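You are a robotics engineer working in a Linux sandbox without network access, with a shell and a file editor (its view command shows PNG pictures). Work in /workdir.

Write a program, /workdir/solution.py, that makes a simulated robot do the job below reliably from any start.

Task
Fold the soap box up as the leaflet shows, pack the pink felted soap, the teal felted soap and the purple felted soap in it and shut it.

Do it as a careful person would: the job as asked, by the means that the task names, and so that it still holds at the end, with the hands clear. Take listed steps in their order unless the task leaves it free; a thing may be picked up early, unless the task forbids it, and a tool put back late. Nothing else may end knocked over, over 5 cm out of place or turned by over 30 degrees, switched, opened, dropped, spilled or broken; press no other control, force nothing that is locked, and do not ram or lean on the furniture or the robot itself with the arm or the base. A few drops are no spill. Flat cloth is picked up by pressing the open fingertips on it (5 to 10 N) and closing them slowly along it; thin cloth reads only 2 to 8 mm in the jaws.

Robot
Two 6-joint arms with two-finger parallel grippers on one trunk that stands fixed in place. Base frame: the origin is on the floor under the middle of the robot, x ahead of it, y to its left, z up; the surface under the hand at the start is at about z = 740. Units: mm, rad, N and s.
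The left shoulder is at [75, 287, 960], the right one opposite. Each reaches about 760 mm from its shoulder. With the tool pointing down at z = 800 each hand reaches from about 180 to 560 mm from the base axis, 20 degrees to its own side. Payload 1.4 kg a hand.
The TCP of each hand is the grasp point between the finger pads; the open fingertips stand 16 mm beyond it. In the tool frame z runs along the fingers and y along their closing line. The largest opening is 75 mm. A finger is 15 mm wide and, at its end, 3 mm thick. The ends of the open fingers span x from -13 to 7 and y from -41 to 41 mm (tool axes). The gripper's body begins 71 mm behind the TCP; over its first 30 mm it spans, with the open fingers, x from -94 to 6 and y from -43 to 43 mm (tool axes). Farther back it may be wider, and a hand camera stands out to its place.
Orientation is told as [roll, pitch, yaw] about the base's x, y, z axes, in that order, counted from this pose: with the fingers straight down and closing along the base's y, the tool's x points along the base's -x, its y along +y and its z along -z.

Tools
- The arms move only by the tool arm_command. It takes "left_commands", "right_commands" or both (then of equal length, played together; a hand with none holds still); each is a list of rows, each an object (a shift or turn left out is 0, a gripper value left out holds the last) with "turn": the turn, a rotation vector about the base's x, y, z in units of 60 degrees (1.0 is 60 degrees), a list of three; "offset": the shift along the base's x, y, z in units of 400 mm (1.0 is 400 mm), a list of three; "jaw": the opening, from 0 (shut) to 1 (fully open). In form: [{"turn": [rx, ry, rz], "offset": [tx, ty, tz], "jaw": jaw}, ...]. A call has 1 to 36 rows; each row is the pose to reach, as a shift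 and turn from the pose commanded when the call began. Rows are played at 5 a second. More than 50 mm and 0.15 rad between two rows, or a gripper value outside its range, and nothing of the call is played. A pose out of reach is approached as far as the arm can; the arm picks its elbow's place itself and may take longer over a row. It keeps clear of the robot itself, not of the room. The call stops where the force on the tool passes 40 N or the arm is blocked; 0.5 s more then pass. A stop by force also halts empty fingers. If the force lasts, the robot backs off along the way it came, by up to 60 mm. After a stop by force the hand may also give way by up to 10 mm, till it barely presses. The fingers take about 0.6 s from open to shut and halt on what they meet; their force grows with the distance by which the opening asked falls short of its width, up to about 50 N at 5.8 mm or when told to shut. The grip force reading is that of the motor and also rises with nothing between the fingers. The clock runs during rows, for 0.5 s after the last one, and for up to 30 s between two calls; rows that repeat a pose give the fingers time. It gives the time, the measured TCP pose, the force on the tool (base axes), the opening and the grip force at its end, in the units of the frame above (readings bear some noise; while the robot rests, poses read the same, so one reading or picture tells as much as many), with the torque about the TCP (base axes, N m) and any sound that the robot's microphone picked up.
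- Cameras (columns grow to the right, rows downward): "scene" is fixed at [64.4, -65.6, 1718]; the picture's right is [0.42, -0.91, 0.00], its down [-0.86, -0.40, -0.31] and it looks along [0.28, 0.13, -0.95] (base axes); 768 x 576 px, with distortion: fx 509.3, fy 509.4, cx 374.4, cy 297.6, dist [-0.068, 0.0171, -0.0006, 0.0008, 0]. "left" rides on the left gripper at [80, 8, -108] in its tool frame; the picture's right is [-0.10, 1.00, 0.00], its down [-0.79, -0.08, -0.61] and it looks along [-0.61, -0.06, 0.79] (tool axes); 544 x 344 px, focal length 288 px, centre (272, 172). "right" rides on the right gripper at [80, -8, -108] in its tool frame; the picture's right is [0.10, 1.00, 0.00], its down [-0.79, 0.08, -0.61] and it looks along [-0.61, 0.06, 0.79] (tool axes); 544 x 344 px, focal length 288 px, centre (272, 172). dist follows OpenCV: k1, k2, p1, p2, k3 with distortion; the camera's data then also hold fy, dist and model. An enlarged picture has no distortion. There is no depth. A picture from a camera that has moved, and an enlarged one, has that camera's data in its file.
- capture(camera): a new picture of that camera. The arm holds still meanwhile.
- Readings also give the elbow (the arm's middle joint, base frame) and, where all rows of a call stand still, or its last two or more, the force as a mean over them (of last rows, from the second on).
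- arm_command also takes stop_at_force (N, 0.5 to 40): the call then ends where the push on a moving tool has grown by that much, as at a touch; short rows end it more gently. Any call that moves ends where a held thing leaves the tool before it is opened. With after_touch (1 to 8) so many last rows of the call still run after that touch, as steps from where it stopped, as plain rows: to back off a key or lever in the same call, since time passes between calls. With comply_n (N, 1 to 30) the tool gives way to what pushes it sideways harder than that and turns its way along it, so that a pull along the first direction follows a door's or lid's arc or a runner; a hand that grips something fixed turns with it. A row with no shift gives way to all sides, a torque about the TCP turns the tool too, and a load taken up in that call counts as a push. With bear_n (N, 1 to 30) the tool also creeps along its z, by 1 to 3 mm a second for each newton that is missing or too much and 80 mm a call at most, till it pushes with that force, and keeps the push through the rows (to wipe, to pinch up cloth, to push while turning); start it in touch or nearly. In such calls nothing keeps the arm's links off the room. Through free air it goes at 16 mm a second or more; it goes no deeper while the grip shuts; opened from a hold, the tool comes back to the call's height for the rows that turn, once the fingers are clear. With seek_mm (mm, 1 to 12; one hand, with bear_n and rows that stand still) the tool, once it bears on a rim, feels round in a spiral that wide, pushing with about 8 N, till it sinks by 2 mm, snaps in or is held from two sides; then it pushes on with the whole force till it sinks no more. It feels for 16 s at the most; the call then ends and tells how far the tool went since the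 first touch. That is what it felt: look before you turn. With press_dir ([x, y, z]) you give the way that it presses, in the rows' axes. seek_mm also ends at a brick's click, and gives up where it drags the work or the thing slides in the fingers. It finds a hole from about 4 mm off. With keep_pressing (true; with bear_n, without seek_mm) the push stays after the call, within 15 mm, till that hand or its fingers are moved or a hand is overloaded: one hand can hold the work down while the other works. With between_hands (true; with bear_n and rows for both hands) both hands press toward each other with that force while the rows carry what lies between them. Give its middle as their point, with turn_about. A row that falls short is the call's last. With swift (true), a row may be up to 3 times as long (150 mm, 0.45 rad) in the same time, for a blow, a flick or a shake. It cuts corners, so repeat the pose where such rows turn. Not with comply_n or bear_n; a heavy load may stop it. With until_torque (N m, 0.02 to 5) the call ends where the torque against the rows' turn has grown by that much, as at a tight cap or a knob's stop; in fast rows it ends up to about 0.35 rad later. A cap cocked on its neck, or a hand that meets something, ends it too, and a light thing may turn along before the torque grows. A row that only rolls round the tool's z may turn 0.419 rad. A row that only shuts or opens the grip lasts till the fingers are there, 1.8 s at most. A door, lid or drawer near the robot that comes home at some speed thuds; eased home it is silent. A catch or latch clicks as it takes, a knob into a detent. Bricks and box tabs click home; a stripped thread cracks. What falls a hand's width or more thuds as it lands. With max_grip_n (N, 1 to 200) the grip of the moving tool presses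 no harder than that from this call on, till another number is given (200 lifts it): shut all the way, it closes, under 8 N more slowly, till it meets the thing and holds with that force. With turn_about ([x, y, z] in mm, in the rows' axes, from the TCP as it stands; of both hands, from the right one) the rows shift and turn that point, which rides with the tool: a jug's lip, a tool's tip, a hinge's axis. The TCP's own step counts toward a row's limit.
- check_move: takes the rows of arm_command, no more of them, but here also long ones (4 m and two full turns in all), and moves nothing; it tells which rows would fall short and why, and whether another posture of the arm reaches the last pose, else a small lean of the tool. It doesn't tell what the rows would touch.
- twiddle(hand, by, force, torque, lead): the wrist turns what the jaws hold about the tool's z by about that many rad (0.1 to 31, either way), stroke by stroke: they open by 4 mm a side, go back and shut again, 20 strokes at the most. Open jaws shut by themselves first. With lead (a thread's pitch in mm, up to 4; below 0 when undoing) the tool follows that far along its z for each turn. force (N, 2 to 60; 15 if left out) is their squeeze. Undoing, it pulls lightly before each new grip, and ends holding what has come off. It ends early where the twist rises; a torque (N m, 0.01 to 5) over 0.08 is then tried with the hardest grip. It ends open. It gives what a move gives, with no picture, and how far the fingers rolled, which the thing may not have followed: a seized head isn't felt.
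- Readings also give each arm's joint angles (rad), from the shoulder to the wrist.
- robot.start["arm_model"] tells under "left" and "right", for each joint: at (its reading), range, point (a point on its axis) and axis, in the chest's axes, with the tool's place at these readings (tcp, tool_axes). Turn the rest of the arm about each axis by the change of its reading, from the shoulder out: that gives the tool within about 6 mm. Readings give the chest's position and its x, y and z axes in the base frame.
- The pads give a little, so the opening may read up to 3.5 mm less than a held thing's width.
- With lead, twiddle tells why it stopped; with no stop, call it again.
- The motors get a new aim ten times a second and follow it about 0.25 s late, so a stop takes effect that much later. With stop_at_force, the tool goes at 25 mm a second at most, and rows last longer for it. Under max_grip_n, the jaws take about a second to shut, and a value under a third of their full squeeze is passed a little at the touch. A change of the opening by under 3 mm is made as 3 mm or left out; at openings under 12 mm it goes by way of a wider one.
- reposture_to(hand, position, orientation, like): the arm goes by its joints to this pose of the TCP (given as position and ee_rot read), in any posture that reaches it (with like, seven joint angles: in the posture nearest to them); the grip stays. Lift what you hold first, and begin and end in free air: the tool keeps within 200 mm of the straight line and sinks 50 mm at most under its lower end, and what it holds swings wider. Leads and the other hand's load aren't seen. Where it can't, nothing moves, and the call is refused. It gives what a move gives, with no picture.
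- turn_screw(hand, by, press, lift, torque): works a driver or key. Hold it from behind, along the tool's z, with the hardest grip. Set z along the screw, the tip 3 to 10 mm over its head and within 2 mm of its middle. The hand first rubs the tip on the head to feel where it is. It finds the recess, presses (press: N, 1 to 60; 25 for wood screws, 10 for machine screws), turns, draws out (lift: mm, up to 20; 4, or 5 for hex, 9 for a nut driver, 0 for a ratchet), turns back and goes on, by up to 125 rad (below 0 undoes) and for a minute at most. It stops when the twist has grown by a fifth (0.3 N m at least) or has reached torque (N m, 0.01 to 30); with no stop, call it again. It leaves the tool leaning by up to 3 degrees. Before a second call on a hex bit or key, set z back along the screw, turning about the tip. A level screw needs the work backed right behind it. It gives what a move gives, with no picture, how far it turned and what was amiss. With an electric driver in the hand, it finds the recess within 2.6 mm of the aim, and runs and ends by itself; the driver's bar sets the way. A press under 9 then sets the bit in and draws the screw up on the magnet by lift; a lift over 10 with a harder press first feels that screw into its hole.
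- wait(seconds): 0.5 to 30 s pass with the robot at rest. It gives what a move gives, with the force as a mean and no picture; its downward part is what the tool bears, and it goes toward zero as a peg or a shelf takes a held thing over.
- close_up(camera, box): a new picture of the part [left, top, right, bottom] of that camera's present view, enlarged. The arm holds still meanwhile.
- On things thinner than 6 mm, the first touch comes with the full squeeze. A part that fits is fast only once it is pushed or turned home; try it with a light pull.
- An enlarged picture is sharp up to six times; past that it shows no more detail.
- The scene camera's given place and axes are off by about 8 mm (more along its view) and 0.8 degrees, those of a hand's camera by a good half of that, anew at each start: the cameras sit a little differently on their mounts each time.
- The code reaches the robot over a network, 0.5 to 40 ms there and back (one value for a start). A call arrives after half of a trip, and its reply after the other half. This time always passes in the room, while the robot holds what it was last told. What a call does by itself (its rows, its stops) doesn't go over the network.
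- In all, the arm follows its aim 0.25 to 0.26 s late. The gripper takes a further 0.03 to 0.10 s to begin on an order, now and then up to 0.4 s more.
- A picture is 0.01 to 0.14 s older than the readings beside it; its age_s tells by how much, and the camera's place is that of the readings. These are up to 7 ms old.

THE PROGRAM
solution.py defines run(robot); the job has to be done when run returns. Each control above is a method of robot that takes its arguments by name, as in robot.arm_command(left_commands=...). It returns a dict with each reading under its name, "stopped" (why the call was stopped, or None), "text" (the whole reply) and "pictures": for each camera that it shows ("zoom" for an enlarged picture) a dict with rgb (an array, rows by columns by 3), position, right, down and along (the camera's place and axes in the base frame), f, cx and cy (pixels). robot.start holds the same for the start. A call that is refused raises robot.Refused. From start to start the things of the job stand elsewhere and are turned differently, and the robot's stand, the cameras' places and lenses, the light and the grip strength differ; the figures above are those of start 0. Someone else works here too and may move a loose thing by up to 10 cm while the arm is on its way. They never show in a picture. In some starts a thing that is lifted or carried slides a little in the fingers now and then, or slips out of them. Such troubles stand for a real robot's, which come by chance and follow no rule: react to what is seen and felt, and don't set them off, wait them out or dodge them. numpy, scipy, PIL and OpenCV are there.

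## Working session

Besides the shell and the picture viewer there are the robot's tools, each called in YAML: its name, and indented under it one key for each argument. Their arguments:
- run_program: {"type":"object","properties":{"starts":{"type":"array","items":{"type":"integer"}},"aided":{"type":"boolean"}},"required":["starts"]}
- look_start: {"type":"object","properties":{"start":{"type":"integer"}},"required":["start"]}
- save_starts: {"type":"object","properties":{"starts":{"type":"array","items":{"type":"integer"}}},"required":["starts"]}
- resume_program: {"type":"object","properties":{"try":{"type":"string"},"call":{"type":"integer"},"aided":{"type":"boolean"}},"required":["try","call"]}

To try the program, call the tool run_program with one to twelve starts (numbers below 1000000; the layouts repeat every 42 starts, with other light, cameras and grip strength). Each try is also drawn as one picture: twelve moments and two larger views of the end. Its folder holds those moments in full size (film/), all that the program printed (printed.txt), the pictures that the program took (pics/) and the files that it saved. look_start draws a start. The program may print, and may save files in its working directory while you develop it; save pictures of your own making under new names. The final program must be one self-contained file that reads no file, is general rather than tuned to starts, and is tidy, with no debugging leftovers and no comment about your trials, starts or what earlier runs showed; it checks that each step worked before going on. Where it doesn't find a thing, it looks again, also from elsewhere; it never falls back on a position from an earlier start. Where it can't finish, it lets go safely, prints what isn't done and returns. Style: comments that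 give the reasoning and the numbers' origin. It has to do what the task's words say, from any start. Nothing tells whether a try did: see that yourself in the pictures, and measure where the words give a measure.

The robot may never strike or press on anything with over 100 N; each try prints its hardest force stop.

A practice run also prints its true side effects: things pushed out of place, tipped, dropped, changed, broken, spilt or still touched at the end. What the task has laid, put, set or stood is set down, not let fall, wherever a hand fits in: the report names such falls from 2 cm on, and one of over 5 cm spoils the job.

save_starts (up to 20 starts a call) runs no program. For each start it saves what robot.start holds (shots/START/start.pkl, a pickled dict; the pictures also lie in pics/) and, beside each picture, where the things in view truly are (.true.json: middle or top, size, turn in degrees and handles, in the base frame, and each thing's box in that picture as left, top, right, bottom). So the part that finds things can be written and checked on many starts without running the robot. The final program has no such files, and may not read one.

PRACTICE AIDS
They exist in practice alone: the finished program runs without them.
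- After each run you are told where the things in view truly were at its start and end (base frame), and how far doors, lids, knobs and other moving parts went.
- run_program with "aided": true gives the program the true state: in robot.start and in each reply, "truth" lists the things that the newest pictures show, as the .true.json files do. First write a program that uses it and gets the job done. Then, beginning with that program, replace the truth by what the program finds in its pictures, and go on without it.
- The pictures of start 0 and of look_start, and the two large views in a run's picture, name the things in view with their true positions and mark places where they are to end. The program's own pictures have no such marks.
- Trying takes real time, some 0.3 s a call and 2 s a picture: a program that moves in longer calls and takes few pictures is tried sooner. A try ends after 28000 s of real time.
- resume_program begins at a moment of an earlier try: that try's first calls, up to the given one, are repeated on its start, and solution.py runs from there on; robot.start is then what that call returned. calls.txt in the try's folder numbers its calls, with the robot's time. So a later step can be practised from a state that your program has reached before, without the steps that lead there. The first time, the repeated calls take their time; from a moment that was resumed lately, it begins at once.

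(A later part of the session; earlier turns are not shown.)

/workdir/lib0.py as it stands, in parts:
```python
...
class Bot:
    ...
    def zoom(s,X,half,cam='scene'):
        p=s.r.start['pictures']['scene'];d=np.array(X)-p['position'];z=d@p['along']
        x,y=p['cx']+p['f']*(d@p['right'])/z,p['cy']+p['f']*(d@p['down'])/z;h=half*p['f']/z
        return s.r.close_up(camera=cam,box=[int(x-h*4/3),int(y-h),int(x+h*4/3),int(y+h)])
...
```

run_program:
  starts: [495,499,500,496,474,475,476,477,478,479,481,482]

```text
start 495: the program ran to its end; ended at 2280 s after 1158 calls; force stops 0; side effects: none; picture: runs/117_start495/film.png
truly, at the start (base frame, mm): soap box middle [429.0, 10.0, 741.0], turned -19.0 degrees; pink felted soap middle [515.0, -318.0, 755.0], turned -89.0 degrees; soap box inside top [429.0, 11.0, 743.0], turned -19.0 degrees; teal felted soap middle [600.0, -316.0, 755.0], turned -89.0 degrees; purple felted soap middle [685.0, -314.0, 755.0], turned -89.0 degrees; soap box left side middle [325.0, 46.0, 741.0], turned to 0.0 degrees (shut 90.0, open 0.0); soap box left front ear middle [288.0, -61.0, 741.0], turned to -0.0 degrees (shut 90.0, open 0.0); soap box inner wall middle [376.0, -145.0, 741.0], turned to 0.0 degrees (shut 90.0, open 0.0); soap box left back ear middle [361.0, 149.0, 741.0], turned to 0.0 degrees (shut 90.0, open 0.0); soap box front wall middle [393.0, -95.0, 741.0], turned to -0.0 degrees (shut 90.0, open 0.0); soap box wall top middle [384.0, -120.0, 741.0], turned to -0.0 degrees (shut 90.0, open 0.0); soap box right front ear middle [496.0, -132.0, 741.0], turned to -0.0 degrees (shut 90.0, open 0.0); soap box back wall middle [465.0, 114.0, 741.0], turned to -0.0 degrees (shut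 90.0, open 0.0); soap tray middle [600.0, -316.0, 746.0], turned -89.0 degrees; soap box left lid wing middle [405.0, 249.0, 741.0], turned to 0.0 degrees (shut 90.0, open 0.0); soap box right side middle [533.0, -26.0, 741.0], turned to 0.0 degrees (shut 90.0, open 0.0)
truly, at the end (base frame, mm): soap box middle [408.0, 86.0, 741.0], turned -2.0 degrees
truly, parts that move: soap box left side turns from 90 (shut) to 0 (open) degrees: 0 at the start, 0 to 141 on the way, 89.5 at the end; soap box left front ear turns from 90 (shut) to 0 (open) degrees: -0 at the start, -13.6 to 140.8 on the way, 89.6 at the end; soap box inner wall turns from 90 (shut) to 0 (open) degrees: 0 at the start, -0.4 to 123.9 on the way, 87.8 at the end; soap box left back ear turns from 90 (shut) to 0 (open) degrees: 0 at the start, -13.6 to 165.5 on the way, 89.5 at the end; soap box front wall turns from 90 (shut) to 0 (open) degrees: -0 at the start, -0.1 to 91.4 on the way, 89.4 at the end; soap box wall top turns from 90 (shut) to 0 (open) degrees: -0 at the start, -0 to 93 on the way, 91.4 at the end; soap box right front ear turns from 90 (shut) to 0 (open) degrees: -0 at the start, -11.8 to 134.9 on the way, 89.6 at the end; soap box back wall turns from 90 (shut) to 0 (open) degrees: -0 at the start, -1.2 to 90.7 on the way, 89.1 at the end
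The box is folded, packed and shut.

start 499: the program ran to its end; ended at 2094 s after 1100 calls; force stops 1, the hardest at 40 N; side effects: none; picture: runs/117_start499/film.png
truly, at the start (base frame, mm): soap box middle [422.0, 200.0, 741.0], turned 9.0 degrees; pink felted soap middle [514.0, -90.0, 755.0], turned 82.0 degrees; soap box inside top [421.0, 202.0, 743.0], turned 9.0 degrees; teal felted soap middle [430.0, -78.0, 755.0], turned 82.0 degrees; purple felted soap middle [346.0, -66.0, 755.0], turned 82.0 degrees; soap box left side middle [313.0, 184.0, 741.0], turned to 0.0 degrees (shut 90.0, open 0.0); soap box left back ear middle [296.0, 292.0, 741.0], turned to 0.0 degrees (shut 90.0, open 0.0); soap box back wall middle [405.0, 309.0, 741.0], turned to -0.0 degrees (shut 90.0, open 0.0); soap box left front ear middle [330.0, 73.0, 741.0], turned to -0.0 degrees (shut 90.0, open 0.0); soap box front wall middle [438.0, 91.0, 741.0], turned to -0.0 degrees (shut 90.0, open 0.0); soap box wall top middle [443.0, 65.0, 741.0], turned to -0.0 degrees (shut 90.0, open 0.0); soap box right side middle [531.0, 217.0, 741.0], turned to 0.0 degrees (shut 90.0, open 0.0); soap box inner wall middle [447.0, 39.0, 741.0], turned to 0.0 degrees (shut 90.0, open 0.0); soap box left lid wing middle [289.0, 401.0, 741.0], turned to 0.0 degrees (shut 90.0, open 0.0); soap box right back ear middle [514.0, 326.0, 741.0], turned to 0.0 degrees (shut 90.0, open 0.0); soap box lid middle [389.0, 413.0, 741.0], turned to 0.0 degrees (shut 90.0, open 0.0)
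truly, at the end (base frame, mm): soap box middle [370.0, 202.0, 741.0], turned -3.0 degrees; pink felted soap middle [332.0, 178.0, 754.0], turned 87.0 degrees; soap box inside top [370.0, 204.0, 743.0], turned -3.0 degrees; teal felted soap middle [401.0, 171.0, 754.0], turned 87.0 degrees; purple felted soap middle [367.0, 249.0, 754.0], turned 176.0 degrees; soap box left back ear middle [314.0, 288.0, 765.0], turned to 89.4 degrees (shut 90.0, open 0.0); soap box back wall middle [374.0, 289.0, 765.0], turned to 87.7 degrees (shut 90.0, open 0.0); soap box left lid wing middle [289.0, 210.0, 767.0], turned to 91.0 degrees (shut 90.0, open 0.0); soap box left side middle [283.0, 206.0, 765.0], turned to 89.6 degrees (shut 90.0, open 0.0); soap box right back ear middle [434.0, 282.0, 765.0], turned to 89.4 degrees (shut 90.0, open 0.0); soap box lid middle [370.0, 209.0, 785.0], turned to 94.6 degrees (shut 90.0, open 0.0)
truly, parts that move: soap box left side turns from 90 (shut) to 0 (open) degrees: 0 at the start, 0 to 140.6 on the way, 89.6 at the end; soap box left back ear turns from 90 (shut) to 0 (open) degrees: 0 at the start, -12.7 to 168.2 on the way, 89.4 at the end; soap box back wall turns from 90 (shut) to 0 (open) degrees: -0 at the start, -0.9 to 90.7 on the way, 87.7 at the end; soap box left front ear turns from 90 (shut) to 0 (open) degrees: -0 at the start, -12.7 to 145.8 on the way, 89.6 at the end; soap box front wall turns from 90 (shut) to 0 (open) degrees: -0 at the start, -0.7 to 91.1 on the way, 89.4 at the end; soap box wall top turns from 90 (shut) to 0 (open) degrees: -0 at the start, -0.3 to 93.8 on the way, 92 at the end; soap box right side turns from 90 (shut) to 0 (open) degrees: 0 at the start, 0 to 140.4 on the way, 89.6 at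 the end; soap box inner wall turns from 90 (shut) to 0 (open) degrees: 0 at the start, -0.5 to 124.4 on the way, 87.2 at the end
The box is folded, packed and shut.

start 500: the program ran to its end; ended at 1928 s after 1015 calls; force stops 0; side effects: none; picture: runs/117_start500/film.png
truly, at the start (base frame, mm): soap box middle [407.0, 160.0, 741.0], turned 40.0 degrees; pink felted soap middle [302.0, -121.0, 755.0], turned -100.0 degrees; soap box inside top [406.0, 161.0, 743.0], turned 40.0 degrees; teal felted soap middle [385.0, -136.0, 755.0], turned -100.0 degrees; purple felted soap middle [469.0, -151.0, 755.0], turned -100.0 degrees; soap tray middle [385.0, -136.0, 746.0], turned -100.0 degrees; soap box left side middle [322.0, 90.0, 741.0], turned to 0.0 degrees (shut 90.0, open 0.0); soap box left back ear middle [252.0, 174.0, 741.0], turned to 0.0 degrees (shut 90.0, open 0.0); soap box back wall middle [337.0, 245.0, 741.0], turned to -0.0 degrees (shut 90.0, open 0.0); soap box left front ear middle [393.0, 3.0, 741.0], turned to -0.0 degrees (shut 90.0, open 0.0); soap box left lid wing middle [191.0, 264.0, 741.0], turned to 0.0 degrees (shut 90.0, open 0.0); soap box front wall middle [477.0, 75.0, 741.0], turned to -0.0 degrees (shut 90.0, open 0.0); soap box lid middle [270.0, 326.0, 741.0], turned to -0.0 degrees (shut 90.0, open 0.0); soap box wall top middle [494.0, 54.0, 741.0], turned to -0.0 degrees (shut 90.0, open 0.0); soap box right side middle [492.0, 230.0, 741.0], turned to 0.0 degrees (shut 90.0, open 0.0); soap box right back ear middle [422.0, 314.0, 741.0], turned to 0.0 degrees (shut 90.0, open 0.0)
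truly, at the end (base frame, mm): soap box middle [368.0, 95.0, 741.0], turned 0.0 degrees; soap box inside top [368.0, 97.0, 743.0], turned 0.0 degrees; soap box left back ear middle [308.0, 179.0, 765.0], turned to 90.0 degrees (shut 90.0, open 0.0); soap box back wall middle [368.0, 183.0, 765.0], turned to 87.9 degrees (shut 90.0, open 0.0); napkin basket middle [570.0, -460.0, 765.0], turned -90.0 degrees; soap box right back ear middle [428.0, 178.0, 765.0], turned to 90.3 degrees (shut 90.0, open 0.0)
truly, parts that move: soap box left side turns from 90 (shut) to 0 (open) degrees: 0 at the start, 0 to 140.1 on the way, 89.6 at the end; soap box left back ear turns from 90 (shut) to 0 (open) degrees: 0 at the start, -11.6 to 161.2 on the way, 90 at the end; soap box back wall turns from 90 (shut) to 0 (open) degrees: -0 at the start, -1.1 to 90.6 on the way, 87.9 at the end; soap box left front ear turns from 90 (shut) to 0 (open) degrees: -0 at the start, -11.6 to 146.5 on the way, 89.6 at the end; soap box left lid wing turns from 90 (shut) to 0 (open) degrees: 0 at the start, 0 to 159 on the way, 94.5 at the end; soap box front wall turns from 90 (shut) to 0 (open) degrees: -0 at the start, -0.1 to 90.8 on the way, 89.4 at the end; soap box lid turns from 90 (shut) to 0 (open) degrees: -0 at the start, -2.4 to 94.4 on the way, 94.4 at the end; soap box wall top turns from 90 (shut) to 0 (open) degrees: -0 at the start, -0.7 to 92.5 on the way, 90.8 at the end
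The box is folded, packed and shut.

start 496: the program ran to its end; ended at 2015 s after 1067 calls; force stops 1, the hardest at 40 N; side effects: none; picture: runs/117_start496/film.png
truly, at the start (base frame, mm): soap box middle [384.0, 141.0, 741.0], turned 9.0 degrees; pink felted soap middle [308.0, -156.0, 755.0], turned -165.0 degrees; soap box inside top [384.0, 143.0, 743.0], turned 9.0 degrees; teal felted soap middle [330.0, -239.0, 755.0], turned -165.0 degrees; purple felted soap middle [352.0, -321.0, 755.0], turned -165.0 degrees; soap box left front ear middle [293.0, 14.0, 741.0], turned to -0.0 degrees (shut 90.0, open 0.0); soap tray middle [330.0, -239.0, 746.0], turned -165.0 degrees; soap box left side middle [276.0, 125.0, 741.0], turned to 0.0 degrees (shut 90.0, open 0.0); soap box front wall middle [401.0, 32.0, 741.0], turned to -0.0 degrees (shut 90.0, open 0.0); soap box wall top middle [405.0, 6.0, 741.0], turned to -0.0 degrees (shut 90.0, open 0.0); soap box inner wall middle [409.0, -20.0, 741.0], turned to 0.0 degrees (shut 90.0, open 0.0); soap box left back ear middle [259.0, 233.0, 741.0], turned to 0.0 degrees (shut 90.0, open 0.0); soap box back wall middle [368.0, 250.0, 741.0], turned to -0.0 degrees (shut 90.0, open 0.0); soap box right front ear middle [510.0, 47.0, 741.0], turned to -0.0 degrees (shut 90.0, open 0.0); soap box right side middle [493.0, 158.0, 741.0], turned to 0.0 degrees (shut 90.0, open 0.0); soap box left lid wing middle [253.0, 342.0, 741.0], turned to 0.0 degrees (shut 90.0, open 0.0)
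truly, at the end (base frame, mm): soap box middle [363.0, 120.0, 741.0], turned 1.0 degrees; soap box inside top [363.0, 121.0, 743.0], turned 1.0 degrees; soap box left back ear middle [301.0, 201.0, 765.0], turned to 89.9 degrees (shut 90.0, open 0.0); soap box back wall middle [361.0, 207.0, 765.0], turned to 87.5 degrees (shut 90.0, open 0.0); soap tray middle [330.0, -238.0, 746.0], turned -165.0 degrees; soap box right back ear middle [422.0, 204.0, 765.0], turned to 90.2 degrees (shut 90.0, open 0.0); soap box left lid wing middle [283.0, 122.0, 768.0], turned to 95.8 degrees (shut 90.0, open 0.0); soap box left side middle [277.0, 118.0, 765.0], turned to 89.5 degrees (shut 90.0, open 0.0); soap box lid middle [363.0, 127.0, 787.0], turned to 93.9 degrees (shut 90.0, open 0.0)
truly, parts that move: soap box left front ear turns from 90 (shut) to 0 (open) degrees: -0 at the start, -11.1 to 152.8 on the way, 89.6 at the end; soap box left side turns from 90 (shut) to 0 (open) degrees: 0 at the start, 0 to 139.8 on the way, 89.5 at the end; soap box front wall turns from 90 (shut) to 0 (open) degrees: -0 at the start, -0.3 to 91.3 on the way, 89.4 at the end; soap box wall top turns from 90 (shut) to 0 (open) degrees: -0 at the start, -1.9 to 91.1 on the way, 89.4 at the end; soap box inner wall turns from 90 (shut) to 0 (open) degrees: 0 at the start, -0.2 to 124.2 on the way, 89.7 at the end; soap box left back ear turns from 90 (shut) to 0 (open) degrees: 0 at the start, -11.1 to 166.2 on the way, 89.9 at the end; soap box back wall turns from 90 (shut) to 0 (open) degrees: -0 at the start, -0.6 to 90.8 on the way, 87.5 at the end; soap box right front ear turns from 90 (shut) to 0 (open) degrees: -0 at the start, -7.5 to 139.5 on the way, 89.6 at the end
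The box is folded, packed and shut.

start 474: the program ran to its end; ended at 2409 s after 1257 calls; force stops 0; side effects: none; picture: runs/117_start474/film.png
truly, at the start (base frame, mm): soap box middle [430.0, 87.0, 741.0], turned 3.0 degrees; pink felted soap middle [366.0, -332.0, 755.0], turned 0.0 degrees; soap box inside top [430.0, 89.0, 743.0], turned 3.0 degrees; teal felted soap middle [365.0, -247.0, 755.0], turned 0.0 degrees; purple felted soap middle [365.0, -162.0, 755.0], turned 0.0 degrees; soap box left side middle [320.0, 81.0, 741.0], turned to 0.0 degrees (shut 90.0, open 0.0); soap box left front ear middle [327.0, -31.0, 741.0], turned to -0.0 degrees (shut 90.0, open 0.0); soap box left back ear middle [315.0, 191.0, 741.0], turned to 0.0 degrees (shut 90.0, open 0.0); soap tray middle [365.0, -247.0, 746.0], turned 0.0 degrees; soap box front wall middle [436.0, -23.0, 741.0], turned to -0.0 degrees (shut 90.0, open 0.0); soap box wall top middle [438.0, -50.0, 741.0], turned to -0.0 degrees (shut 90.0, open 0.0); soap box inner wall middle [439.0, -76.0, 741.0], turned to 0.0 degrees (shut 90.0, open 0.0); soap box back wall middle [424.0, 197.0, 741.0], turned to -0.0 degrees (shut 90.0, open 0.0); soap box left lid wing middle [318.0, 300.0, 741.0], turned to 0.0 degrees (shut 90.0, open 0.0); soap box right side middle [540.0, 93.0, 741.0], turned to 0.0 degrees (shut 90.0, open 0.0); soap box right front ear middle [546.0, -19.0, 741.0], turned to -0.0 degrees (shut 90.0, open 0.0)
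truly, at the end (base frame, mm): soap box middle [393.0, 120.0, 741.0], turned -3.0 degrees; soap box inside top [394.0, 122.0, 743.0], turned -3.0 degrees; soap box left back ear middle [337.0, 206.0, 765.0], turned to 89.7 degrees (shut 90.0, open 0.0); soap tray middle [365.0, -247.0, 746.0], turned 0.0 degrees; soap box back wall middle [397.0, 207.0, 765.0], turned to 90.2 degrees (shut 90.0, open 0.0); soap box left lid wing middle [314.0, 127.0, 767.0], turned to 96.0 degrees (shut 90.0, open 0.0); soap box left side middle [307.0, 124.0, 765.0], turned to 89.4 degrees (shut 90.0, open 0.0); soap box right back ear middle [457.0, 201.0, 765.0], turned to 89.7 degrees (shut 90.0, open 0.0); soap box lid middle [394.0, 125.0, 785.0], turned to 92.1 degrees (shut 90.0, open 0.0)
truly, parts that move: soap box left side turns from 90 (shut) to 0 (open) degrees: 0 at the start, 0 to 140.9 on the way, 89.4 at the end; soap box left front ear turns from 90 (shut) to 0 (open) degrees: -0 at the start, -13.4 to 156.8 on the way, 89.6 at the end; soap box left back ear turns from 90 (shut) to 0 (open) degrees: 0 at the start, -13.4 to 159.6 on the way, 89.7 at the end; soap box front wall turns from 90 (shut) to 0 (open) degrees: -0 at the start, -0.1 to 90.6 on the way, 89.4 at the end; soap box wall top turns from 90 (shut) to 0 (open) degrees: -0 at the start, -0 to 91.8 on the way, 90.8 at the end; soap box inner wall turns from 90 (shut) to 0 (open) degrees: 0 at the start, -0.1 to 125.7 on the way, 88.3 at the end; soap box back wall turns from 90 (shut) to 0 (open) degrees: -0 at the start, -0.3 to 90.6 on the way, 90.2 at the end; soap box left lid wing turns from 90 (shut) to 0 (open) degrees: 0 at the start, -0.9 to 161.4 on the way, 96 at the end
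The box is folded, packed and shut.

start 475: the program ran to its end; ended at 2335 s after 1297 calls; force stops 0; side effects: none; picture: runs/117_start475/film.png
truly, at the start (base frame, mm): soap box middle [420.0, 207.0, 741.0], turned 7.0 degrees; pink felted soap middle [362.0, -72.0, 755.0], turned -97.0 degrees; soap box inside top [419.0, 209.0, 743.0], turned 7.0 degrees; teal felted soap middle [446.0, -82.0, 755.0], turned -97.0 degrees; purple felted soap middle [531.0, -92.0, 755.0], turned -97.0 degrees; soap box left side middle [310.0, 193.0, 741.0], turned to 0.0 degrees (shut 90.0, open 0.0); soap box back wall middle [405.0, 316.0, 741.0], turned to -0.0 degrees (shut 90.0, open 0.0); soap box left back ear middle [297.0, 302.0, 741.0], turned to 0.0 degrees (shut 90.0, open 0.0); soap box front wall middle [434.0, 97.0, 741.0], turned to -0.0 degrees (shut 90.0, open 0.0); soap box right side middle [529.0, 221.0, 741.0], turned to 0.0 degrees (shut 90.0, open 0.0); soap box left front ear middle [325.0, 81.0, 741.0], turned to -0.0 degrees (shut 90.0, open 0.0); soap box right back ear middle [515.0, 330.0, 741.0], turned to 0.0 degrees (shut 90.0, open 0.0); soap box wall top middle [437.0, 71.0, 741.0], turned to -0.0 degrees (shut 90.0, open 0.0); soap box lid middle [392.0, 420.0, 741.0], turned to 0.0 degrees (shut 90.0, open 0.0); soap box left lid wing middle [292.0, 411.0, 741.0], turned to 0.0 degrees (shut 90.0, open 0.0); soap box inner wall middle [440.0, 45.0, 741.0], turned to 0.0 degrees (shut 90.0, open 0.0)
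truly, at the end (base frame, mm): soap box middle [386.0, 129.0, 741.0], turned -4.0 degrees; pink felted soap middle [386.0, 176.0, 754.0], turned -4.0 degrees; soap box inside top [386.0, 130.0, 743.0], turned -4.0 degrees; teal felted soap middle [419.0, 99.0, 754.0], turned -94.0 degrees; purple felted soap middle [347.0, 102.0, 754.0], turned -96.0 degrees; soap box left back ear middle [332.0, 216.0, 765.0], turned to 91.1 degrees (shut 90.0, open 0.0); soap box back wall middle [392.0, 216.0, 765.0], turned to 88.6 degrees (shut 90.0, open 0.0); soap box left lid wing middle [306.0, 138.0, 767.0], turned to 96.2 degrees (shut 90.0, open 0.0); soap box left side middle [299.0, 135.0, 765.0], turned to 89.6 degrees (shut 90.0, open 0.0); soap box right back ear middle [452.0, 207.0, 765.0], turned to 91.3 degrees (shut 90.0, open 0.0); soap box lid middle [386.0, 135.0, 785.0], turned to 93.6 degrees (shut 90.0, open 0.0)
truly, parts that move: soap box left side turns from 90 (shut) to 0 (open) degrees: 0 at the start, 0 to 140.2 on the way, 89.6 at the end; soap box back wall turns from 90 (shut) to 0 (open) degrees: -0 at the start, -1.5 to 90.7 on the way, 88.6 at the end; soap box left back ear turns from 90 (shut) to 0 (open) degrees: 0 at the start, -12 to 169.5 on the way, 91.1 at the end; soap box front wall turns from 90 (shut) to 0 (open) degrees: -0 at the start, -0.1 to 91 on the way, 89.4 at the end; soap box right side turns from 90 (shut) to 0 (open) degrees: 0 at the start, 0 to 140.5 on the way, 89.6 at the end; soap box left front ear turns from 90 (shut) to 0 (open) degrees: -0 at the start, -12 to 144.7 on the way, 89.6 at the end; soap box right back ear turns from 90 (shut) to 0 (open) degrees: 0 at the start, -12.7 to 164.6 on the way, 91.3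 at the end; soap box wall top turns from 90 (shut) to 0 (open) degrees: -0 at the start, -2.1 to 91.2 on the way, 89.4 at the end
The box is folded, packed and shut.

start 476: the program ran to its end; ended at 1948 s after 1026 calls; force stops 0; side effects: none; picture: runs/117_start476/film.png
truly, at the start (base frame, mm): soap box middle [487.0, 94.0, 741.0], turned -12.0 degrees; pink felted soap middle [407.0, -402.0, 755.0], turned 6.0 degrees; soap box inside top [488.0, 96.0, 743.0], turned -12.0 degrees; teal felted soap middle [398.0, -317.0, 755.0], turned 6.0 degrees; purple felted soap middle [390.0, -232.0, 755.0], turned 6.0 degrees; soap box left front ear middle [356.0, 8.0, 741.0], turned to -0.0 degrees (shut 90.0, open 0.0); soap box left side middle [380.0, 118.0, 741.0], turned to 0.0 degrees (shut 90.0, open 0.0); soap box front wall middle [463.0, -14.0, 741.0], turned to -0.0 degrees (shut 90.0, open 0.0); soap box wall top middle [458.0, -40.0, 741.0], turned to -0.0 degrees (shut 90.0, open 0.0); soap tray middle [398.0, -317.0, 746.0], turned 6.0 degrees; soap box inner wall middle [452.0, -66.0, 741.0], turned to 0.0 degrees (shut 90.0, open 0.0); soap box left back ear middle [403.0, 225.0, 741.0], turned to 0.0 degrees (shut 90.0, open 0.0); soap box back wall middle [511.0, 202.0, 741.0], turned to -0.0 degrees (shut 90.0, open 0.0); soap box right front ear middle [570.0, -39.0, 741.0], turned to -0.0 degrees (shut 90.0, open 0.0); soap box right side middle [595.0, 70.0, 741.0], turned to 0.0 degrees (shut 90.0, open 0.0); soap box left lid wing middle [436.0, 329.0, 741.0], turned to 0.0 degrees (shut 90.0, open 0.0)
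truly, at the end (base frame, mm): soap box middle [381.0, 160.0, 741.0], turned -14.0 degrees; soap box inside top [382.0, 162.0, 743.0], turned -14.0 degrees; teal felted soap middle [393.0, 205.0, 754.0], turned -15.0 degrees; soap box left back ear middle [344.0, 256.0, 765.0], turned to 89.9 degrees (shut 90.0, open 0.0); soap tray middle [398.0, -317.0, 746.0], turned 6.0 degrees; soap box back wall middle [403.0, 245.0, 765.0], turned to 88.5 degrees (shut 90.0, open 0.0); soap box left lid wing middle [302.0, 184.0, 767.0], turned to 87.8 degrees (shut 90.0, open 0.0); soap box left side middle [298.0, 182.0, 765.0], turned to 89.5 degrees (shut 90.0, open 0.0); soap box lid middle [383.0, 166.0, 785.0], turned to 93.8 degrees (shut 90.0, open 0.0); soap box right back ear middle [461.0, 226.0, 765.0], turned to 89.9 degrees (shut 90.0, open 0.0)
truly, parts that move: soap box left front ear turns from 90 (shut) to 0 (open) degrees: -0 at the start, -14 to 140.4 on the way, 89.6 at the end; soap box left side turns from 90 (shut) to 0 (open) degrees: 0 at the start, 0 to 141.2 on the way, 89.5 at the end; soap box front wall turns from 90 (shut) to 0 (open) degrees: -0 at the start, -0.8 to 91.2 on the way, 89.4 at the end; soap box wall top turns from 90 (shut) to 0 (open) degrees: -0 at the start, -0 to 93.1 on the way, 91.4 at the end; soap box inner wall turns from 90 (shut) to 0 (open) degrees: 0 at the start, -0.1 to 123.7 on the way, 87.7 at the end; soap box left back ear turns from 90 (shut) to 0 (open) degrees: 0 at the start, -14 to 164.5 on the way, 89.9 at the end; soap box back wall turns from 90 (shut) to 0 (open) degrees: -0 at the start, -1.2 to 90.7 on the way, 88.5 at the end; soap box right front ear turns from 90 (shut) to 0 (open) degrees: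 -0 at the start, -6.8 to 137 on the way, 89.6 at the end
The box is folded, packed and shut.

start 477: the program ran to its end; ended at 1897 s after 963 calls; force stops 0; side effects: none; picture: runs/117_start477/film.png
truly, at the start (base frame, mm): soap box middle [345.0, 225.0, 741.0], turned -24.0 degrees; pink felted soap middle [300.0, -65.0, 755.0], turned -90.0 degrees; soap box inside top [346.0, 227.0, 743.0], turned -24.0 degrees; teal felted soap middle [385.0, -65.0, 755.0], turned -90.0 degrees; purple felted soap middle [470.0, -65.0, 755.0], turned -90.0 degrees; soap box back wall middle [390.0, 326.0, 741.0], turned to -0.0 degrees (shut 90.0, open 0.0); soap box left side middle [245.0, 269.0, 741.0], turned to 0.0 degrees (shut 90.0, open 0.0); soap box left back ear middle [289.0, 370.0, 741.0], turned to 0.0 degrees (shut 90.0, open 0.0); soap box right side middle [446.0, 181.0, 741.0], turned to 0.0 degrees (shut 90.0, open 0.0); soap box front wall middle [301.0, 124.0, 741.0], turned to -0.0 degrees (shut 90.0, open 0.0); soap box right back ear middle [490.0, 281.0, 741.0], turned to 0.0 degrees (shut 90.0, open 0.0); soap box wall top middle [290.0, 99.0, 741.0], turned to -0.0 degrees (shut 90.0, open 0.0); soap box lid middle [432.0, 422.0, 741.0], turned to 0.0 degrees (shut 90.0, open 0.0); soap box right front ear middle [401.0, 78.0, 741.0], turned to -0.0 degrees (shut 90.0, open 0.0); soap box inner wall middle [280.0, 75.0, 741.0], turned to 0.0 degrees (shut 90.0, open 0.0); soap box left lid wing middle [341.0, 465.0, 741.0], turned to 0.0 degrees (shut 90.0, open 0.0)
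truly, at the end (base frame, mm): soap box middle [383.0, 126.0, 741.0], turned -1.0 degrees; pink felted soap middle [382.0, 171.0, 754.0], turned -1.0 degrees; soap box inside top [383.0, 128.0, 743.0], turned -1.0 degrees; teal felted soap middle [415.0, 99.0, 754.0], turned -90.0 degrees; purple felted soap middle [348.0, 98.0, 754.0], turned -91.0 degrees
truly, parts that move: soap box back wall turns from 90 (shut) to 0 (open) degrees: -0 at the start, -1.4 to 90.8 on the way, 88.8 at the end; soap box left side turns from 90 (shut) to 0 (open) degrees: 0 at the start, 0 to 142.1 on the way, 89.5 at the end; soap box left back ear turns from 90 (shut) to 0 (open) degrees: 0 at the start, -17 to 167 on the way, 89.7 at the end; soap box right side turns from 90 (shut) to 0 (open) degrees: 0 at the start, 0 to 142.8 on the way, 89.5 at the end; soap box front wall turns from 90 (shut) to 0 (open) degrees: -0 at the start, -0.1 to 92 on the way, 89.4 at the end; soap box right back ear turns from 90 (shut) to 0 (open) degrees: 0 at the start, -18.8 to 166 on the way, 89.6 at the end; soap box wall top turns from 90 (shut) to 0 (open) degrees: -0 at the start, -0 to 93 on the way, 91.7 at the end; soap box lid turns from 90 (shut) to 0 (open) degrees: 0 at the start, -2.5 to 93.5 on the way, 93.5 at the end
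The box is folded, packed and shut.

start 478: the program ran to its end; ended at 2150 s after 1137 calls; force stops 1, the hardest at 40 N; side effects: none; picture: runs/117_start478/film.png
truly, at the start (base frame, mm): soap box middle [538.0, 225.0, 741.0], turned 16.0 degrees; pink felted soap middle [462.0, -111.0, 755.0], turned -96.0 degrees; soap box inside top [538.0, 227.0, 743.0], turned 16.0 degrees; teal felted soap middle [547.0, -120.0, 755.0], turned -96.0 degrees; purple felted soap middle [631.0, -129.0, 755.0], turned -96.0 degrees; soap box left side middle [432.0, 194.0, 741.0], turned to 0.0 degrees (shut 90.0, open 0.0); soap box left back ear middle [402.0, 300.0, 741.0], turned to 0.0 degrees (shut 90.0, open 0.0); soap box left front ear middle [464.0, 86.0, 741.0], turned to -0.0 degrees (shut 90.0, open 0.0); soap box back wall middle [508.0, 331.0, 741.0], turned to -0.0 degrees (shut 90.0, open 0.0); soap box front wall middle [569.0, 119.0, 741.0], turned to -0.0 degrees (shut 90.0, open 0.0); soap box left lid wing middle [381.0, 407.0, 741.0], turned to 0.0 degrees (shut 90.0, open 0.0); soap box wall top middle [576.0, 93.0, 741.0], turned to -0.0 degrees (shut 90.0, open 0.0); soap box inner wall middle [584.0, 68.0, 741.0], turned to 0.0 degrees (shut 90.0, open 0.0); soap box lid middle [478.0, 432.0, 741.0], turned to 0.0 degrees (shut 90.0, open 0.0); soap box right side middle [644.0, 256.0, 741.0], turned to 0.0 degrees (shut 90.0, open 0.0); soap box right back ear middle [613.0, 361.0, 741.0], turned to 0.0 degrees (shut 90.0, open 0.0)
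truly, at the end (base frame, mm): soap box middle [378.0, 126.0, 741.0], turned -1.0 degrees; soap box inside top [378.0, 128.0, 743.0], turned -1.0 degrees
truly, parts that move: soap box left side turns from 90 (shut) to 0 (open) degrees: 0 at the start, 0 to 140.1 on the way, 89.5 at the end; soap box left back ear turns from 90 (shut) to 0 (open) degrees: 0 at the start, -11.7 to 168.3 on the way, 89.9 at the end; soap box left front ear turns from 90 (shut) to 0 (open) degrees: -0 at the start, -11.7 to 145 on the way, 89.6 at the end; soap box back wall turns from 90 (shut) to 0 (open) degrees: -0 at the start, -0.2 to 90.8 on the way, 87.4 at the end; soap box front wall turns from 90 (shut) to 0 (open) degrees: -0 at the start, -0.2 to 92.1 on the way, 89.4 at the end; soap box left lid wing turns from 90 (shut) to 0 (open) degrees: 0 at the start, 0 to 155.6 on the way, 92.1 at the end; soap box wall top turns from 90 (shut) to 0 (open) degrees: -0 at the start, -0.8 to 90.8 on the way, 89.2 at the end; soap box inner wall turns from 90 (shut) to 0 (open) degrees: 0 at the start, -0.5 to 123.1 on the way, 89.9 at the end
The box is folded, packed and shut.

start 479: the program ran to its end; ended at 2007 s after 1061 calls; force stops 1, the hardest at 40 N; side effects: none; picture: runs/117_start479/film.png
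truly, at the start (base frame, mm): soap box middle [477.0, 161.0, 741.0], turned 7.0 degrees; pink felted soap middle [679.0, -150.0, 755.0], turned 87.0 degrees; soap box inside top [476.0, 162.0, 743.0], turned 7.0 degrees; teal felted soap middle [594.0, -145.0, 755.0], turned 87.0 degrees; purple felted soap middle [509.0, -140.0, 755.0], turned 87.0 degrees; soap box left side middle [367.0, 147.0, 741.0], turned to 0.0 degrees (shut 90.0, open 0.0); soap box left front ear middle [382.0, 35.0, 741.0], turned to -0.0 degrees (shut 90.0, open 0.0); soap box left back ear middle [354.0, 256.0, 741.0], turned to 0.0 degrees (shut 90.0, open 0.0); soap box inner wall middle [497.0, -2.0, 741.0], turned to 0.0 degrees (shut 90.0, open 0.0); soap tray middle [594.0, -145.0, 746.0], turned 87.0 degrees; soap box front wall middle [490.0, 51.0, 741.0], turned to -0.0 degrees (shut 90.0, open 0.0); soap box wall top middle [494.0, 25.0, 741.0], turned to -0.0 degrees (shut 90.0, open 0.0); soap box back wall middle [463.0, 270.0, 741.0], turned to -0.0 degrees (shut 90.0, open 0.0); soap box left lid wing middle [350.0, 365.0, 741.0], turned to 0.0 degrees (shut 90.0, open 0.0); soap box lid middle [450.0, 374.0, 741.0], turned to 0.0 degrees (shut 90.0, open 0.0); soap box right side middle [586.0, 174.0, 741.0], turned to 0.0 degrees (shut 90.0, open 0.0)
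truly, at the end (base frame, mm): soap box middle [388.0, 125.0, 741.0], turned 3.0 degrees; soap box inside top [388.0, 126.0, 743.0], turned 3.0 degrees
truly, parts that move: soap box left side turns from 90 (shut) to 0 (open) degrees: 0 at the start, 0 to 140.6 on the way, 89.5 at the end; soap box left front ear turns from 90 (shut) to 0 (open) degrees: -0 at the start, -12.9 to 139.1 on the way, 89.6 at the end; soap box left back ear turns from 90 (shut) to 0 (open) degrees: 0 at the start, -12.8 to 170.9 on the way, 92.3 at the end; soap box inner wall turns from 90 (shut) to 0 (open) degrees: 0 at the start, 0 to 123.3 on the way, 100 at the end; soap box front wall turns from 90 (shut) to 0 (open) degrees: -0 at the start, -0.6 to 91 on the way, 89.5 at the end; soap box wall top turns from 90 (shut) to 0 (open) degrees: -0 at the start, -0.2 to 80.7 on the way, 79 at the end; soap box back wall turns from 90 (shut) to 0 (open) degrees: -0 at the start, -1.3 to 90.7 on the way, 87.8 at the end; soap box left lid wing turns from 90 (shut) to 0 (open) degrees: 0 at the start, 0 to 155.1 on the way, 92.1 at the end
The box is folded, packed and shut.

start 481: the program ran to its end; ended at 2015 s after 1065 calls; force stops 1, the hardest at 40 N; side effects: none; picture: runs/117_start481/film.png
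truly, at the start (base frame, mm): soap box middle [413.0, 176.0, 741.0], turned -7.0 degrees; pink felted soap middle [439.0, -92.0, 755.0], turned 161.0 degrees; soap box inside top [413.0, 178.0, 743.0], turned -7.0 degrees; teal felted soap middle [411.0, -172.0, 755.0], turned 161.0 degrees; purple felted soap middle [383.0, -252.0, 755.0], turned 161.0 degrees; soap tray middle [411.0, -172.0, 746.0], turned 161.0 degrees; soap box left front ear middle [289.0, 79.0, 741.0], turned to -0.0 degrees (shut 90.0, open 0.0); soap box left side middle [304.0, 191.0, 741.0], turned to 0.0 degrees (shut 90.0, open 0.0); soap box front wall middle [399.0, 67.0, 741.0], turned to -0.0 degrees (shut 90.0, open 0.0); soap box wall top middle [395.0, 40.0, 741.0], turned to -0.0 degrees (shut 90.0, open 0.0); soap box inner wall middle [392.0, 14.0, 741.0], turned to 0.0 degrees (shut 90.0, open 0.0); soap box left back ear middle [318.0, 299.0, 741.0], turned to 0.0 degrees (shut 90.0, open 0.0); soap box right front ear middle [508.0, 51.0, 741.0], turned to -0.0 degrees (shut 90.0, open 0.0); soap box back wall middle [427.0, 286.0, 741.0], turned to -0.0 degrees (shut 90.0, open 0.0); soap box right side middle [522.0, 162.0, 741.0], turned to 0.0 degrees (shut 90.0, open 0.0); soap box left lid wing middle [342.0, 406.0, 741.0], turned to 0.0 degrees (shut 90.0, open 0.0)
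truly, at the end (base frame, mm): soap box middle [382.0, 178.0, 741.0], turned -5.0 degrees; soap box inside top [382.0, 180.0, 743.0], turned -5.0 degrees; purple felted soap middle [387.0, 224.0, 754.0], turned 173.0 degrees; soap box left back ear middle [329.0, 266.0, 765.0], turned to 89.9 degrees (shut 90.0, open 0.0); soap box back wall middle [390.0, 265.0, 765.0], turned to 87.8 degrees (shut 90.0, open 0.0); soap box left lid wing middle [301.0, 189.0, 767.0], turned to 89.6 degrees (shut 90.0, open 0.0)
truly, parts that move: soap box left front ear turns from 90 (shut) to 0 (open) degrees: -0 at the start, -13.3 to 145.9 on the way, 89.6 at the end; soap box left side turns from 90 (shut) to 0 (open) degrees: 0 at the start, 0 to 140.8 on the way, 89.6 at the end; soap box front wall turns from 90 (shut) to 0 (open) degrees: -0 at the start, -0.1 to 90.9 on the way, 89.4 at the end; soap box wall top turns from 90 (shut) to 0 (open) degrees: -0 at the start, -0.1 to 91.6 on the way, 90 at the end; soap box inner wall turns from 90 (shut) to 0 (open) degrees: 0 at the start, -0.2 to 124.4 on the way, 89.1 at the end; soap box left back ear turns from 90 (shut) to 0 (open) degrees: 0 at the start, -13.2 to 165.1 on the way, 89.9 at the end; soap box right front ear turns from 90 (shut) to 0 (open) degrees: -0 at the start, -8.3 to 137 on the way, 89.6 at the end; soap box back wall turns from 90 (shut) to 0 (open) degrees: -0 at the start, -0.4 to 90.6 on the way, 87.8 at the end
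The box is folded, packed and shut.

start 482: the program ran to its end; ended at 1907 s after 988 calls; force stops 1, the hardest at 40 N; side effects: none; picture: runs/117_start482/film.png
truly, at the start (base frame, mm): soap box middle [387.0, 31.0, 741.0], turned 33.0 degrees; pink felted soap middle [250.0, -245.0, 755.0], turned -95.0 degrees; soap box inside top [386.0, 32.0, 743.0], turned 33.0 degrees; teal felted soap middle [335.0, -253.0, 755.0], turned -95.0 degrees; purple felted soap middle [419.0, -260.0, 755.0], turned -95.0 degrees; soap box left side middle [295.0, -29.0, 741.0], turned to 0.0 degrees (shut 90.0, open 0.0); soap box left back ear middle [235.0, 62.0, 741.0], turned to 0.0 degrees (shut 90.0, open 0.0); soap tray middle [335.0, -253.0, 746.0], turned -95.0 degrees; soap box back wall middle [327.0, 123.0, 741.0], turned to -0.0 degrees (shut 90.0, open 0.0); soap box left front ear middle [357.0, -123.0, 741.0], turned to -0.0 degrees (shut 90.0, open 0.0); soap box left lid wing middle [184.0, 159.0, 741.0], turned to 0.0 degrees (shut 90.0, open 0.0); soap box front wall middle [448.0, -61.0, 741.0], turned to -0.0 degrees (shut 90.0, open 0.0); soap box lid middle [269.0, 211.0, 741.0], turned to -0.0 degrees (shut 90.0, open 0.0); soap box wall top middle [462.0, -84.0, 741.0], turned to -0.0 degrees (shut 90.0, open 0.0); soap box right side middle [479.0, 91.0, 741.0], turned to 0.0 degrees (shut 90.0, open 0.0); soap box right back ear middle [419.0, 183.0, 741.0], turned to 0.0 degrees (shut 90.0, open 0.0)
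truly, at the end (base frame, mm): soap box middle [394.0, 108.0, 741.0], turned -6.0 degrees; soap box inside top [395.0, 110.0, 743.0], turned -6.0 degrees; soap tray middle [335.0, -253.0, 746.0], turned -95.0 degrees; soap box left back ear middle [344.0, 197.0, 765.0], turned to 90.4 degrees (shut 90.0, open 0.0); soap box back wall middle [404.0, 195.0, 765.0], turned to 88.5 degrees (shut 90.0, open 0.0)
truly, parts that move: soap box left side turns from 90 (shut) to 0 (open) degrees: 0 at the start, 0 to 139.7 on the way, 89.6 at the end; soap box left back ear turns from 90 (shut) to 0 (open) degrees: 0 at the start, -10.8 to 168 on the way, 90.4 at the end; soap box back wall turns from 90 (shut) to 0 (open) degrees: -0 at the start, -1.1 to 90.8 on the way, 88.5 at the end; soap box left front ear turns from 90 (shut) to 0 (open) degrees: -0 at the start, -10.8 to 141.7 on the way, 89.6 at the end; soap box left lid wing turns from 90 (shut) to 0 (open) degrees: 0 at the start, 0 to 155.9 on the way, 92.7 at the end; soap box front wall turns from 90 (shut) to 0 (open) degrees: -0 at the start, -0.1 to 91.2 on the way, 89.4 at the end; soap box lid turns from 90 (shut) to 0 (open) degrees: -0 at the start, -2.5 to 93.8 on the way, 93.8 at the end; soap box wall top turns from 90 (shut) to 0 (open) degrees: -0 at the start, -0 to 93.3 on the way, 91.8 at the end
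The box is folded, packed and shut.
```

```bash
cd /workdir && cat m.py && python3 m.py 117 && cmp solution.py solution_117.py && echo same; wc solution.py; ls
```

```text
import sys,glob,cv2,numpy as np
rows=[]
for d in sorted(glob.glob(f'runs/{sys.argv[1]}_start*')):
    z=sorted(glob.glob(d+'/pics/*zoom.png'),key=lambda f:int(f.split('/')[-1].split('_')[0]))
    ims=[]
    for f in (z[-4],z[-1]):
        im=cv2.imread(f);h,w=im.shape[:2];s=250/max(h,w);im=cv2.resize(im,None,fx=s,fy=s,interpolation=cv2.INTER_AREA)
        c=np.zeros((250,250,3),np.uint8);c[:im.shape[0],:im.shape[1]]=im[:250,:250];ims.append(c)
    im=np.hstack(ims);cv2.putText(im,d.split('start')[1],(4,20),0,.7,(0,255,255),2);rows.append(im)
while len(rows)%3: rows.append(rows[0]*0)
cv2.imwrite('o.png',np.vstack([np.hstack(rows[i:i+3]) for i in range(0,len(rows),3)]))
same
  2753  17361 130643 solution.py
__pycache__
a.py
b.py
bench1.py
build.py
c1.txt
c2.txt
calx.py
card.py
cfg.json
chain.py
cmp.py
core.py
core_old.py
dev.py
dev_old.py
e.py
e1.py
e10.py
e11.py
e12.py
e13.py
e14.py
e15.py
e16.py
e17.py
e18.py
e19.py
e2.py
e20.py
e21.py
e22.py
e23.py
e24.py
e25.py
e26.py
e27.py
e28.py
e29.py
e3.py
e4.py
e5.py
e6.py
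e7.py
e8.py
e9.py
ed.py
ev.py
ev2.py
ev_new.txt
ev_old.txt
f1.py
f2.py
final.py
fit0.py
fit1.py
fit2.py
fr.py
g1.py
g2.py
g3.py
g4.py
gauge1.py
gauge2.py
k0.py
k1.py
k2.py
k3.py
k4.py
kin.py
last.sh
lay.py
lg.sh
lg2.sh
lib0.py
lib1.py
logs.sh
m.py
map1.py
map2.py
map3.py
mm.py
mode.txt
mont.py
o.png
o1.png
o2.png
p1.py
pic.py
pic2.py
pics
pk.py
r1.py
replay.py
rp.py
runs
shots
solution.py
solution_103.py
solution_112.py
solution_115.py
solution_117.py
src
src_bak13
src_bak14
src_bak15
src_bak16
src_bak17
src_bak18
src_bak19
src_bak20
src_bak21
src_old
src_v1
start0
sum.sh
t.py
t1.py
t10.py
t11.py
t12.py
t13.py
t14.py
t2.py
t21.py
t3.py
t4.py
t5.py
t6.py
t7.py
t8.py
t9.py
tips.py
tmp
tr.sh
util.py
v.py
v1.py
v2.py
v21.py
w.py
w2.py
wb1.py
wb2.py
x1.py
```

View /workdir/o.png

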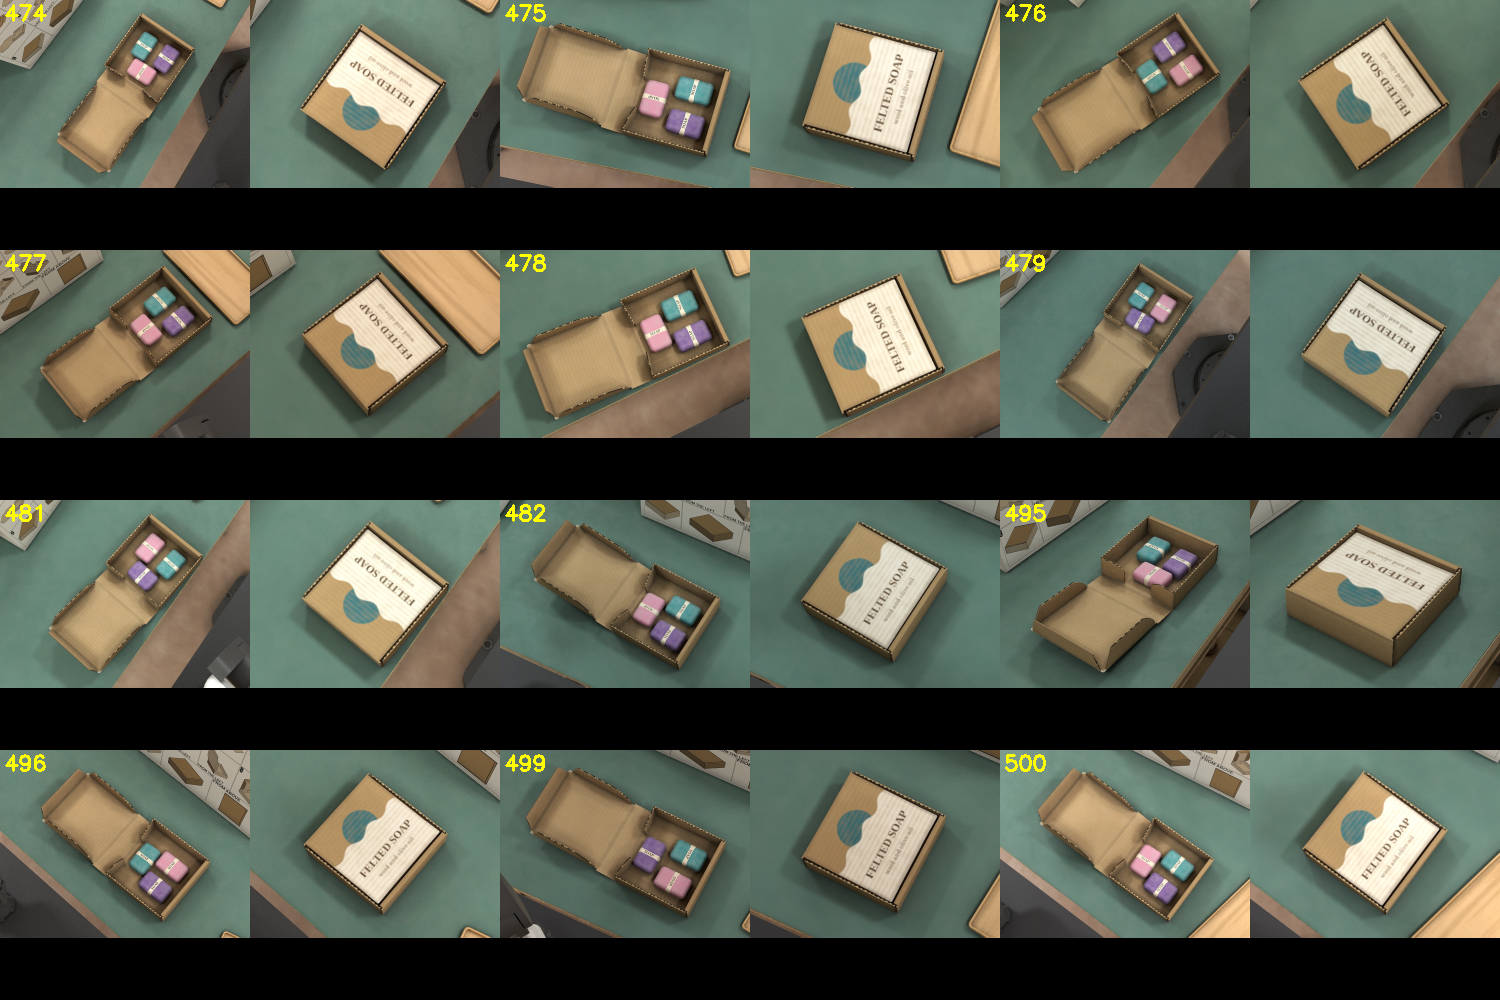

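```bash
cd /workdir && for d in runs/117_start*; do echo "== $d"; ls $d | tr '\n' ' '; echo; tail -5 $d/printed.txt; done; grep -n -i -E "start [0-9]|trial|debug|TODO|open\(|imwrite|pickle|truth" solution.py | head
```

```text
== runs/117_start474
calls.txt film film.png pics printed.txt solution.py 
The box is folded, packed and shut.
== runs/117_start475
calls.txt film film.png pics printed.txt solution.py 
The box is folded, packed and shut.
== runs/117_start476
calls.txt film film.png pics printed.txt solution.py 
The box is folded, packed and shut.
== runs/117_start477
calls.txt film film.png pics printed.txt solution.py 
The box is folded, packed and shut.
== runs/117_start478
calls.txt film film.png pics printed.txt solution.py 
The box is folded, packed and shut.
== runs/117_start479
calls.txt film film.png pics printed.txt solution.py 
The box is folded, packed and shut.
== runs/117_start481
calls.txt film film.png pics printed.txt solution.py 
The box is folded, packed and shut.
== runs/117_start482
calls.txt film film.png pics printed.txt solution.py 
The box is folded, packed and shut.
== runs/117_start495
calls.txt film film.png pics printed.txt solution.py 
The box is folded, packed and shut.
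== runs/117_start496
calls.txt film film.png pics printed.txt solution.py 
The box is folded, packed and shut.
== runs/117_start499
calls.txt film film.png pics printed.txt solution.py 
The box is folded, packed and shut.
== runs/117_start500
calls.txt film film.png pics printed.txt solution.py 
The box is folded, packed and shut.
2564:    view, trial = rig.overview(), rig.belief.copy()
2565:    trial.angles |= SHUT
2566:    box = trial.followed([view], {}).box
```

```bash
cd /workdir && python3 -c "
import glob,cv2,numpy as np
ims=[]
for s in (479,481):
    z=sorted(glob.glob(f'runs/117_start{s}/pics/*zoom.png'),key=lambda f:int(f.split('/')[-1].split('_')[0]))
    ims.append(np.hstack([cv2.resize(cv2.imread(f),(768,576)) for f in (z[-4],z[-1])]))
cv2.imwrite('o1.png',np.vstack(ims))
"; grep -n -i click runs/117_start479/calls.txt | head; python3 -c "import ast;ast.parse(open('/workdir/solution.py').read());print('ok')"; cmp solution.py runs/117_start479/solution.py && echo identical; sed -n 1,50p solution.py
```

```text
ok
identical
"""Folds the soap box as its leaflet shows, packs the three soaps and shuts it.

The card's outline is fitted to every picture. That tells where the box lies and how far each crease
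is folded, and it calibrates the arms and cameras. A crease keeps about 0.63 of the angle at which it
was held for some seconds, less 5 degrees, so every panel is bent well past its place.
"""
import contextlib
import functools
import itertools
import re
from collections import Counter, namedtuple

import cv2
import numpy as np
from scipy.ndimage import gaussian_filter, map_coordinates, maximum_filter1d
from scipy.spatial.distance import cdist
from scipy.spatial.transform import Rotation

HANDS = ("left", "right")
TABLE = 740.0
EX, EY, EZ = np.eye(3)


class GiveUp(Exception):
    """A step has failed and cannot be repaired."""


class Mishap(Exception):
    """Something went otherwise than planned: back off, look again and repeat the step."""


def vec(*x):
    return np.array(x, float)


def unit(x):
    return np.asarray(x, float) / np.linalg.norm(x)


def sin(deg):
    return np.sin(np.radians(deg))


def cos(deg):
    return np.cos(np.radians(deg))


def level(deg):
    return vec(cos(deg), sin(deg), 0)
```

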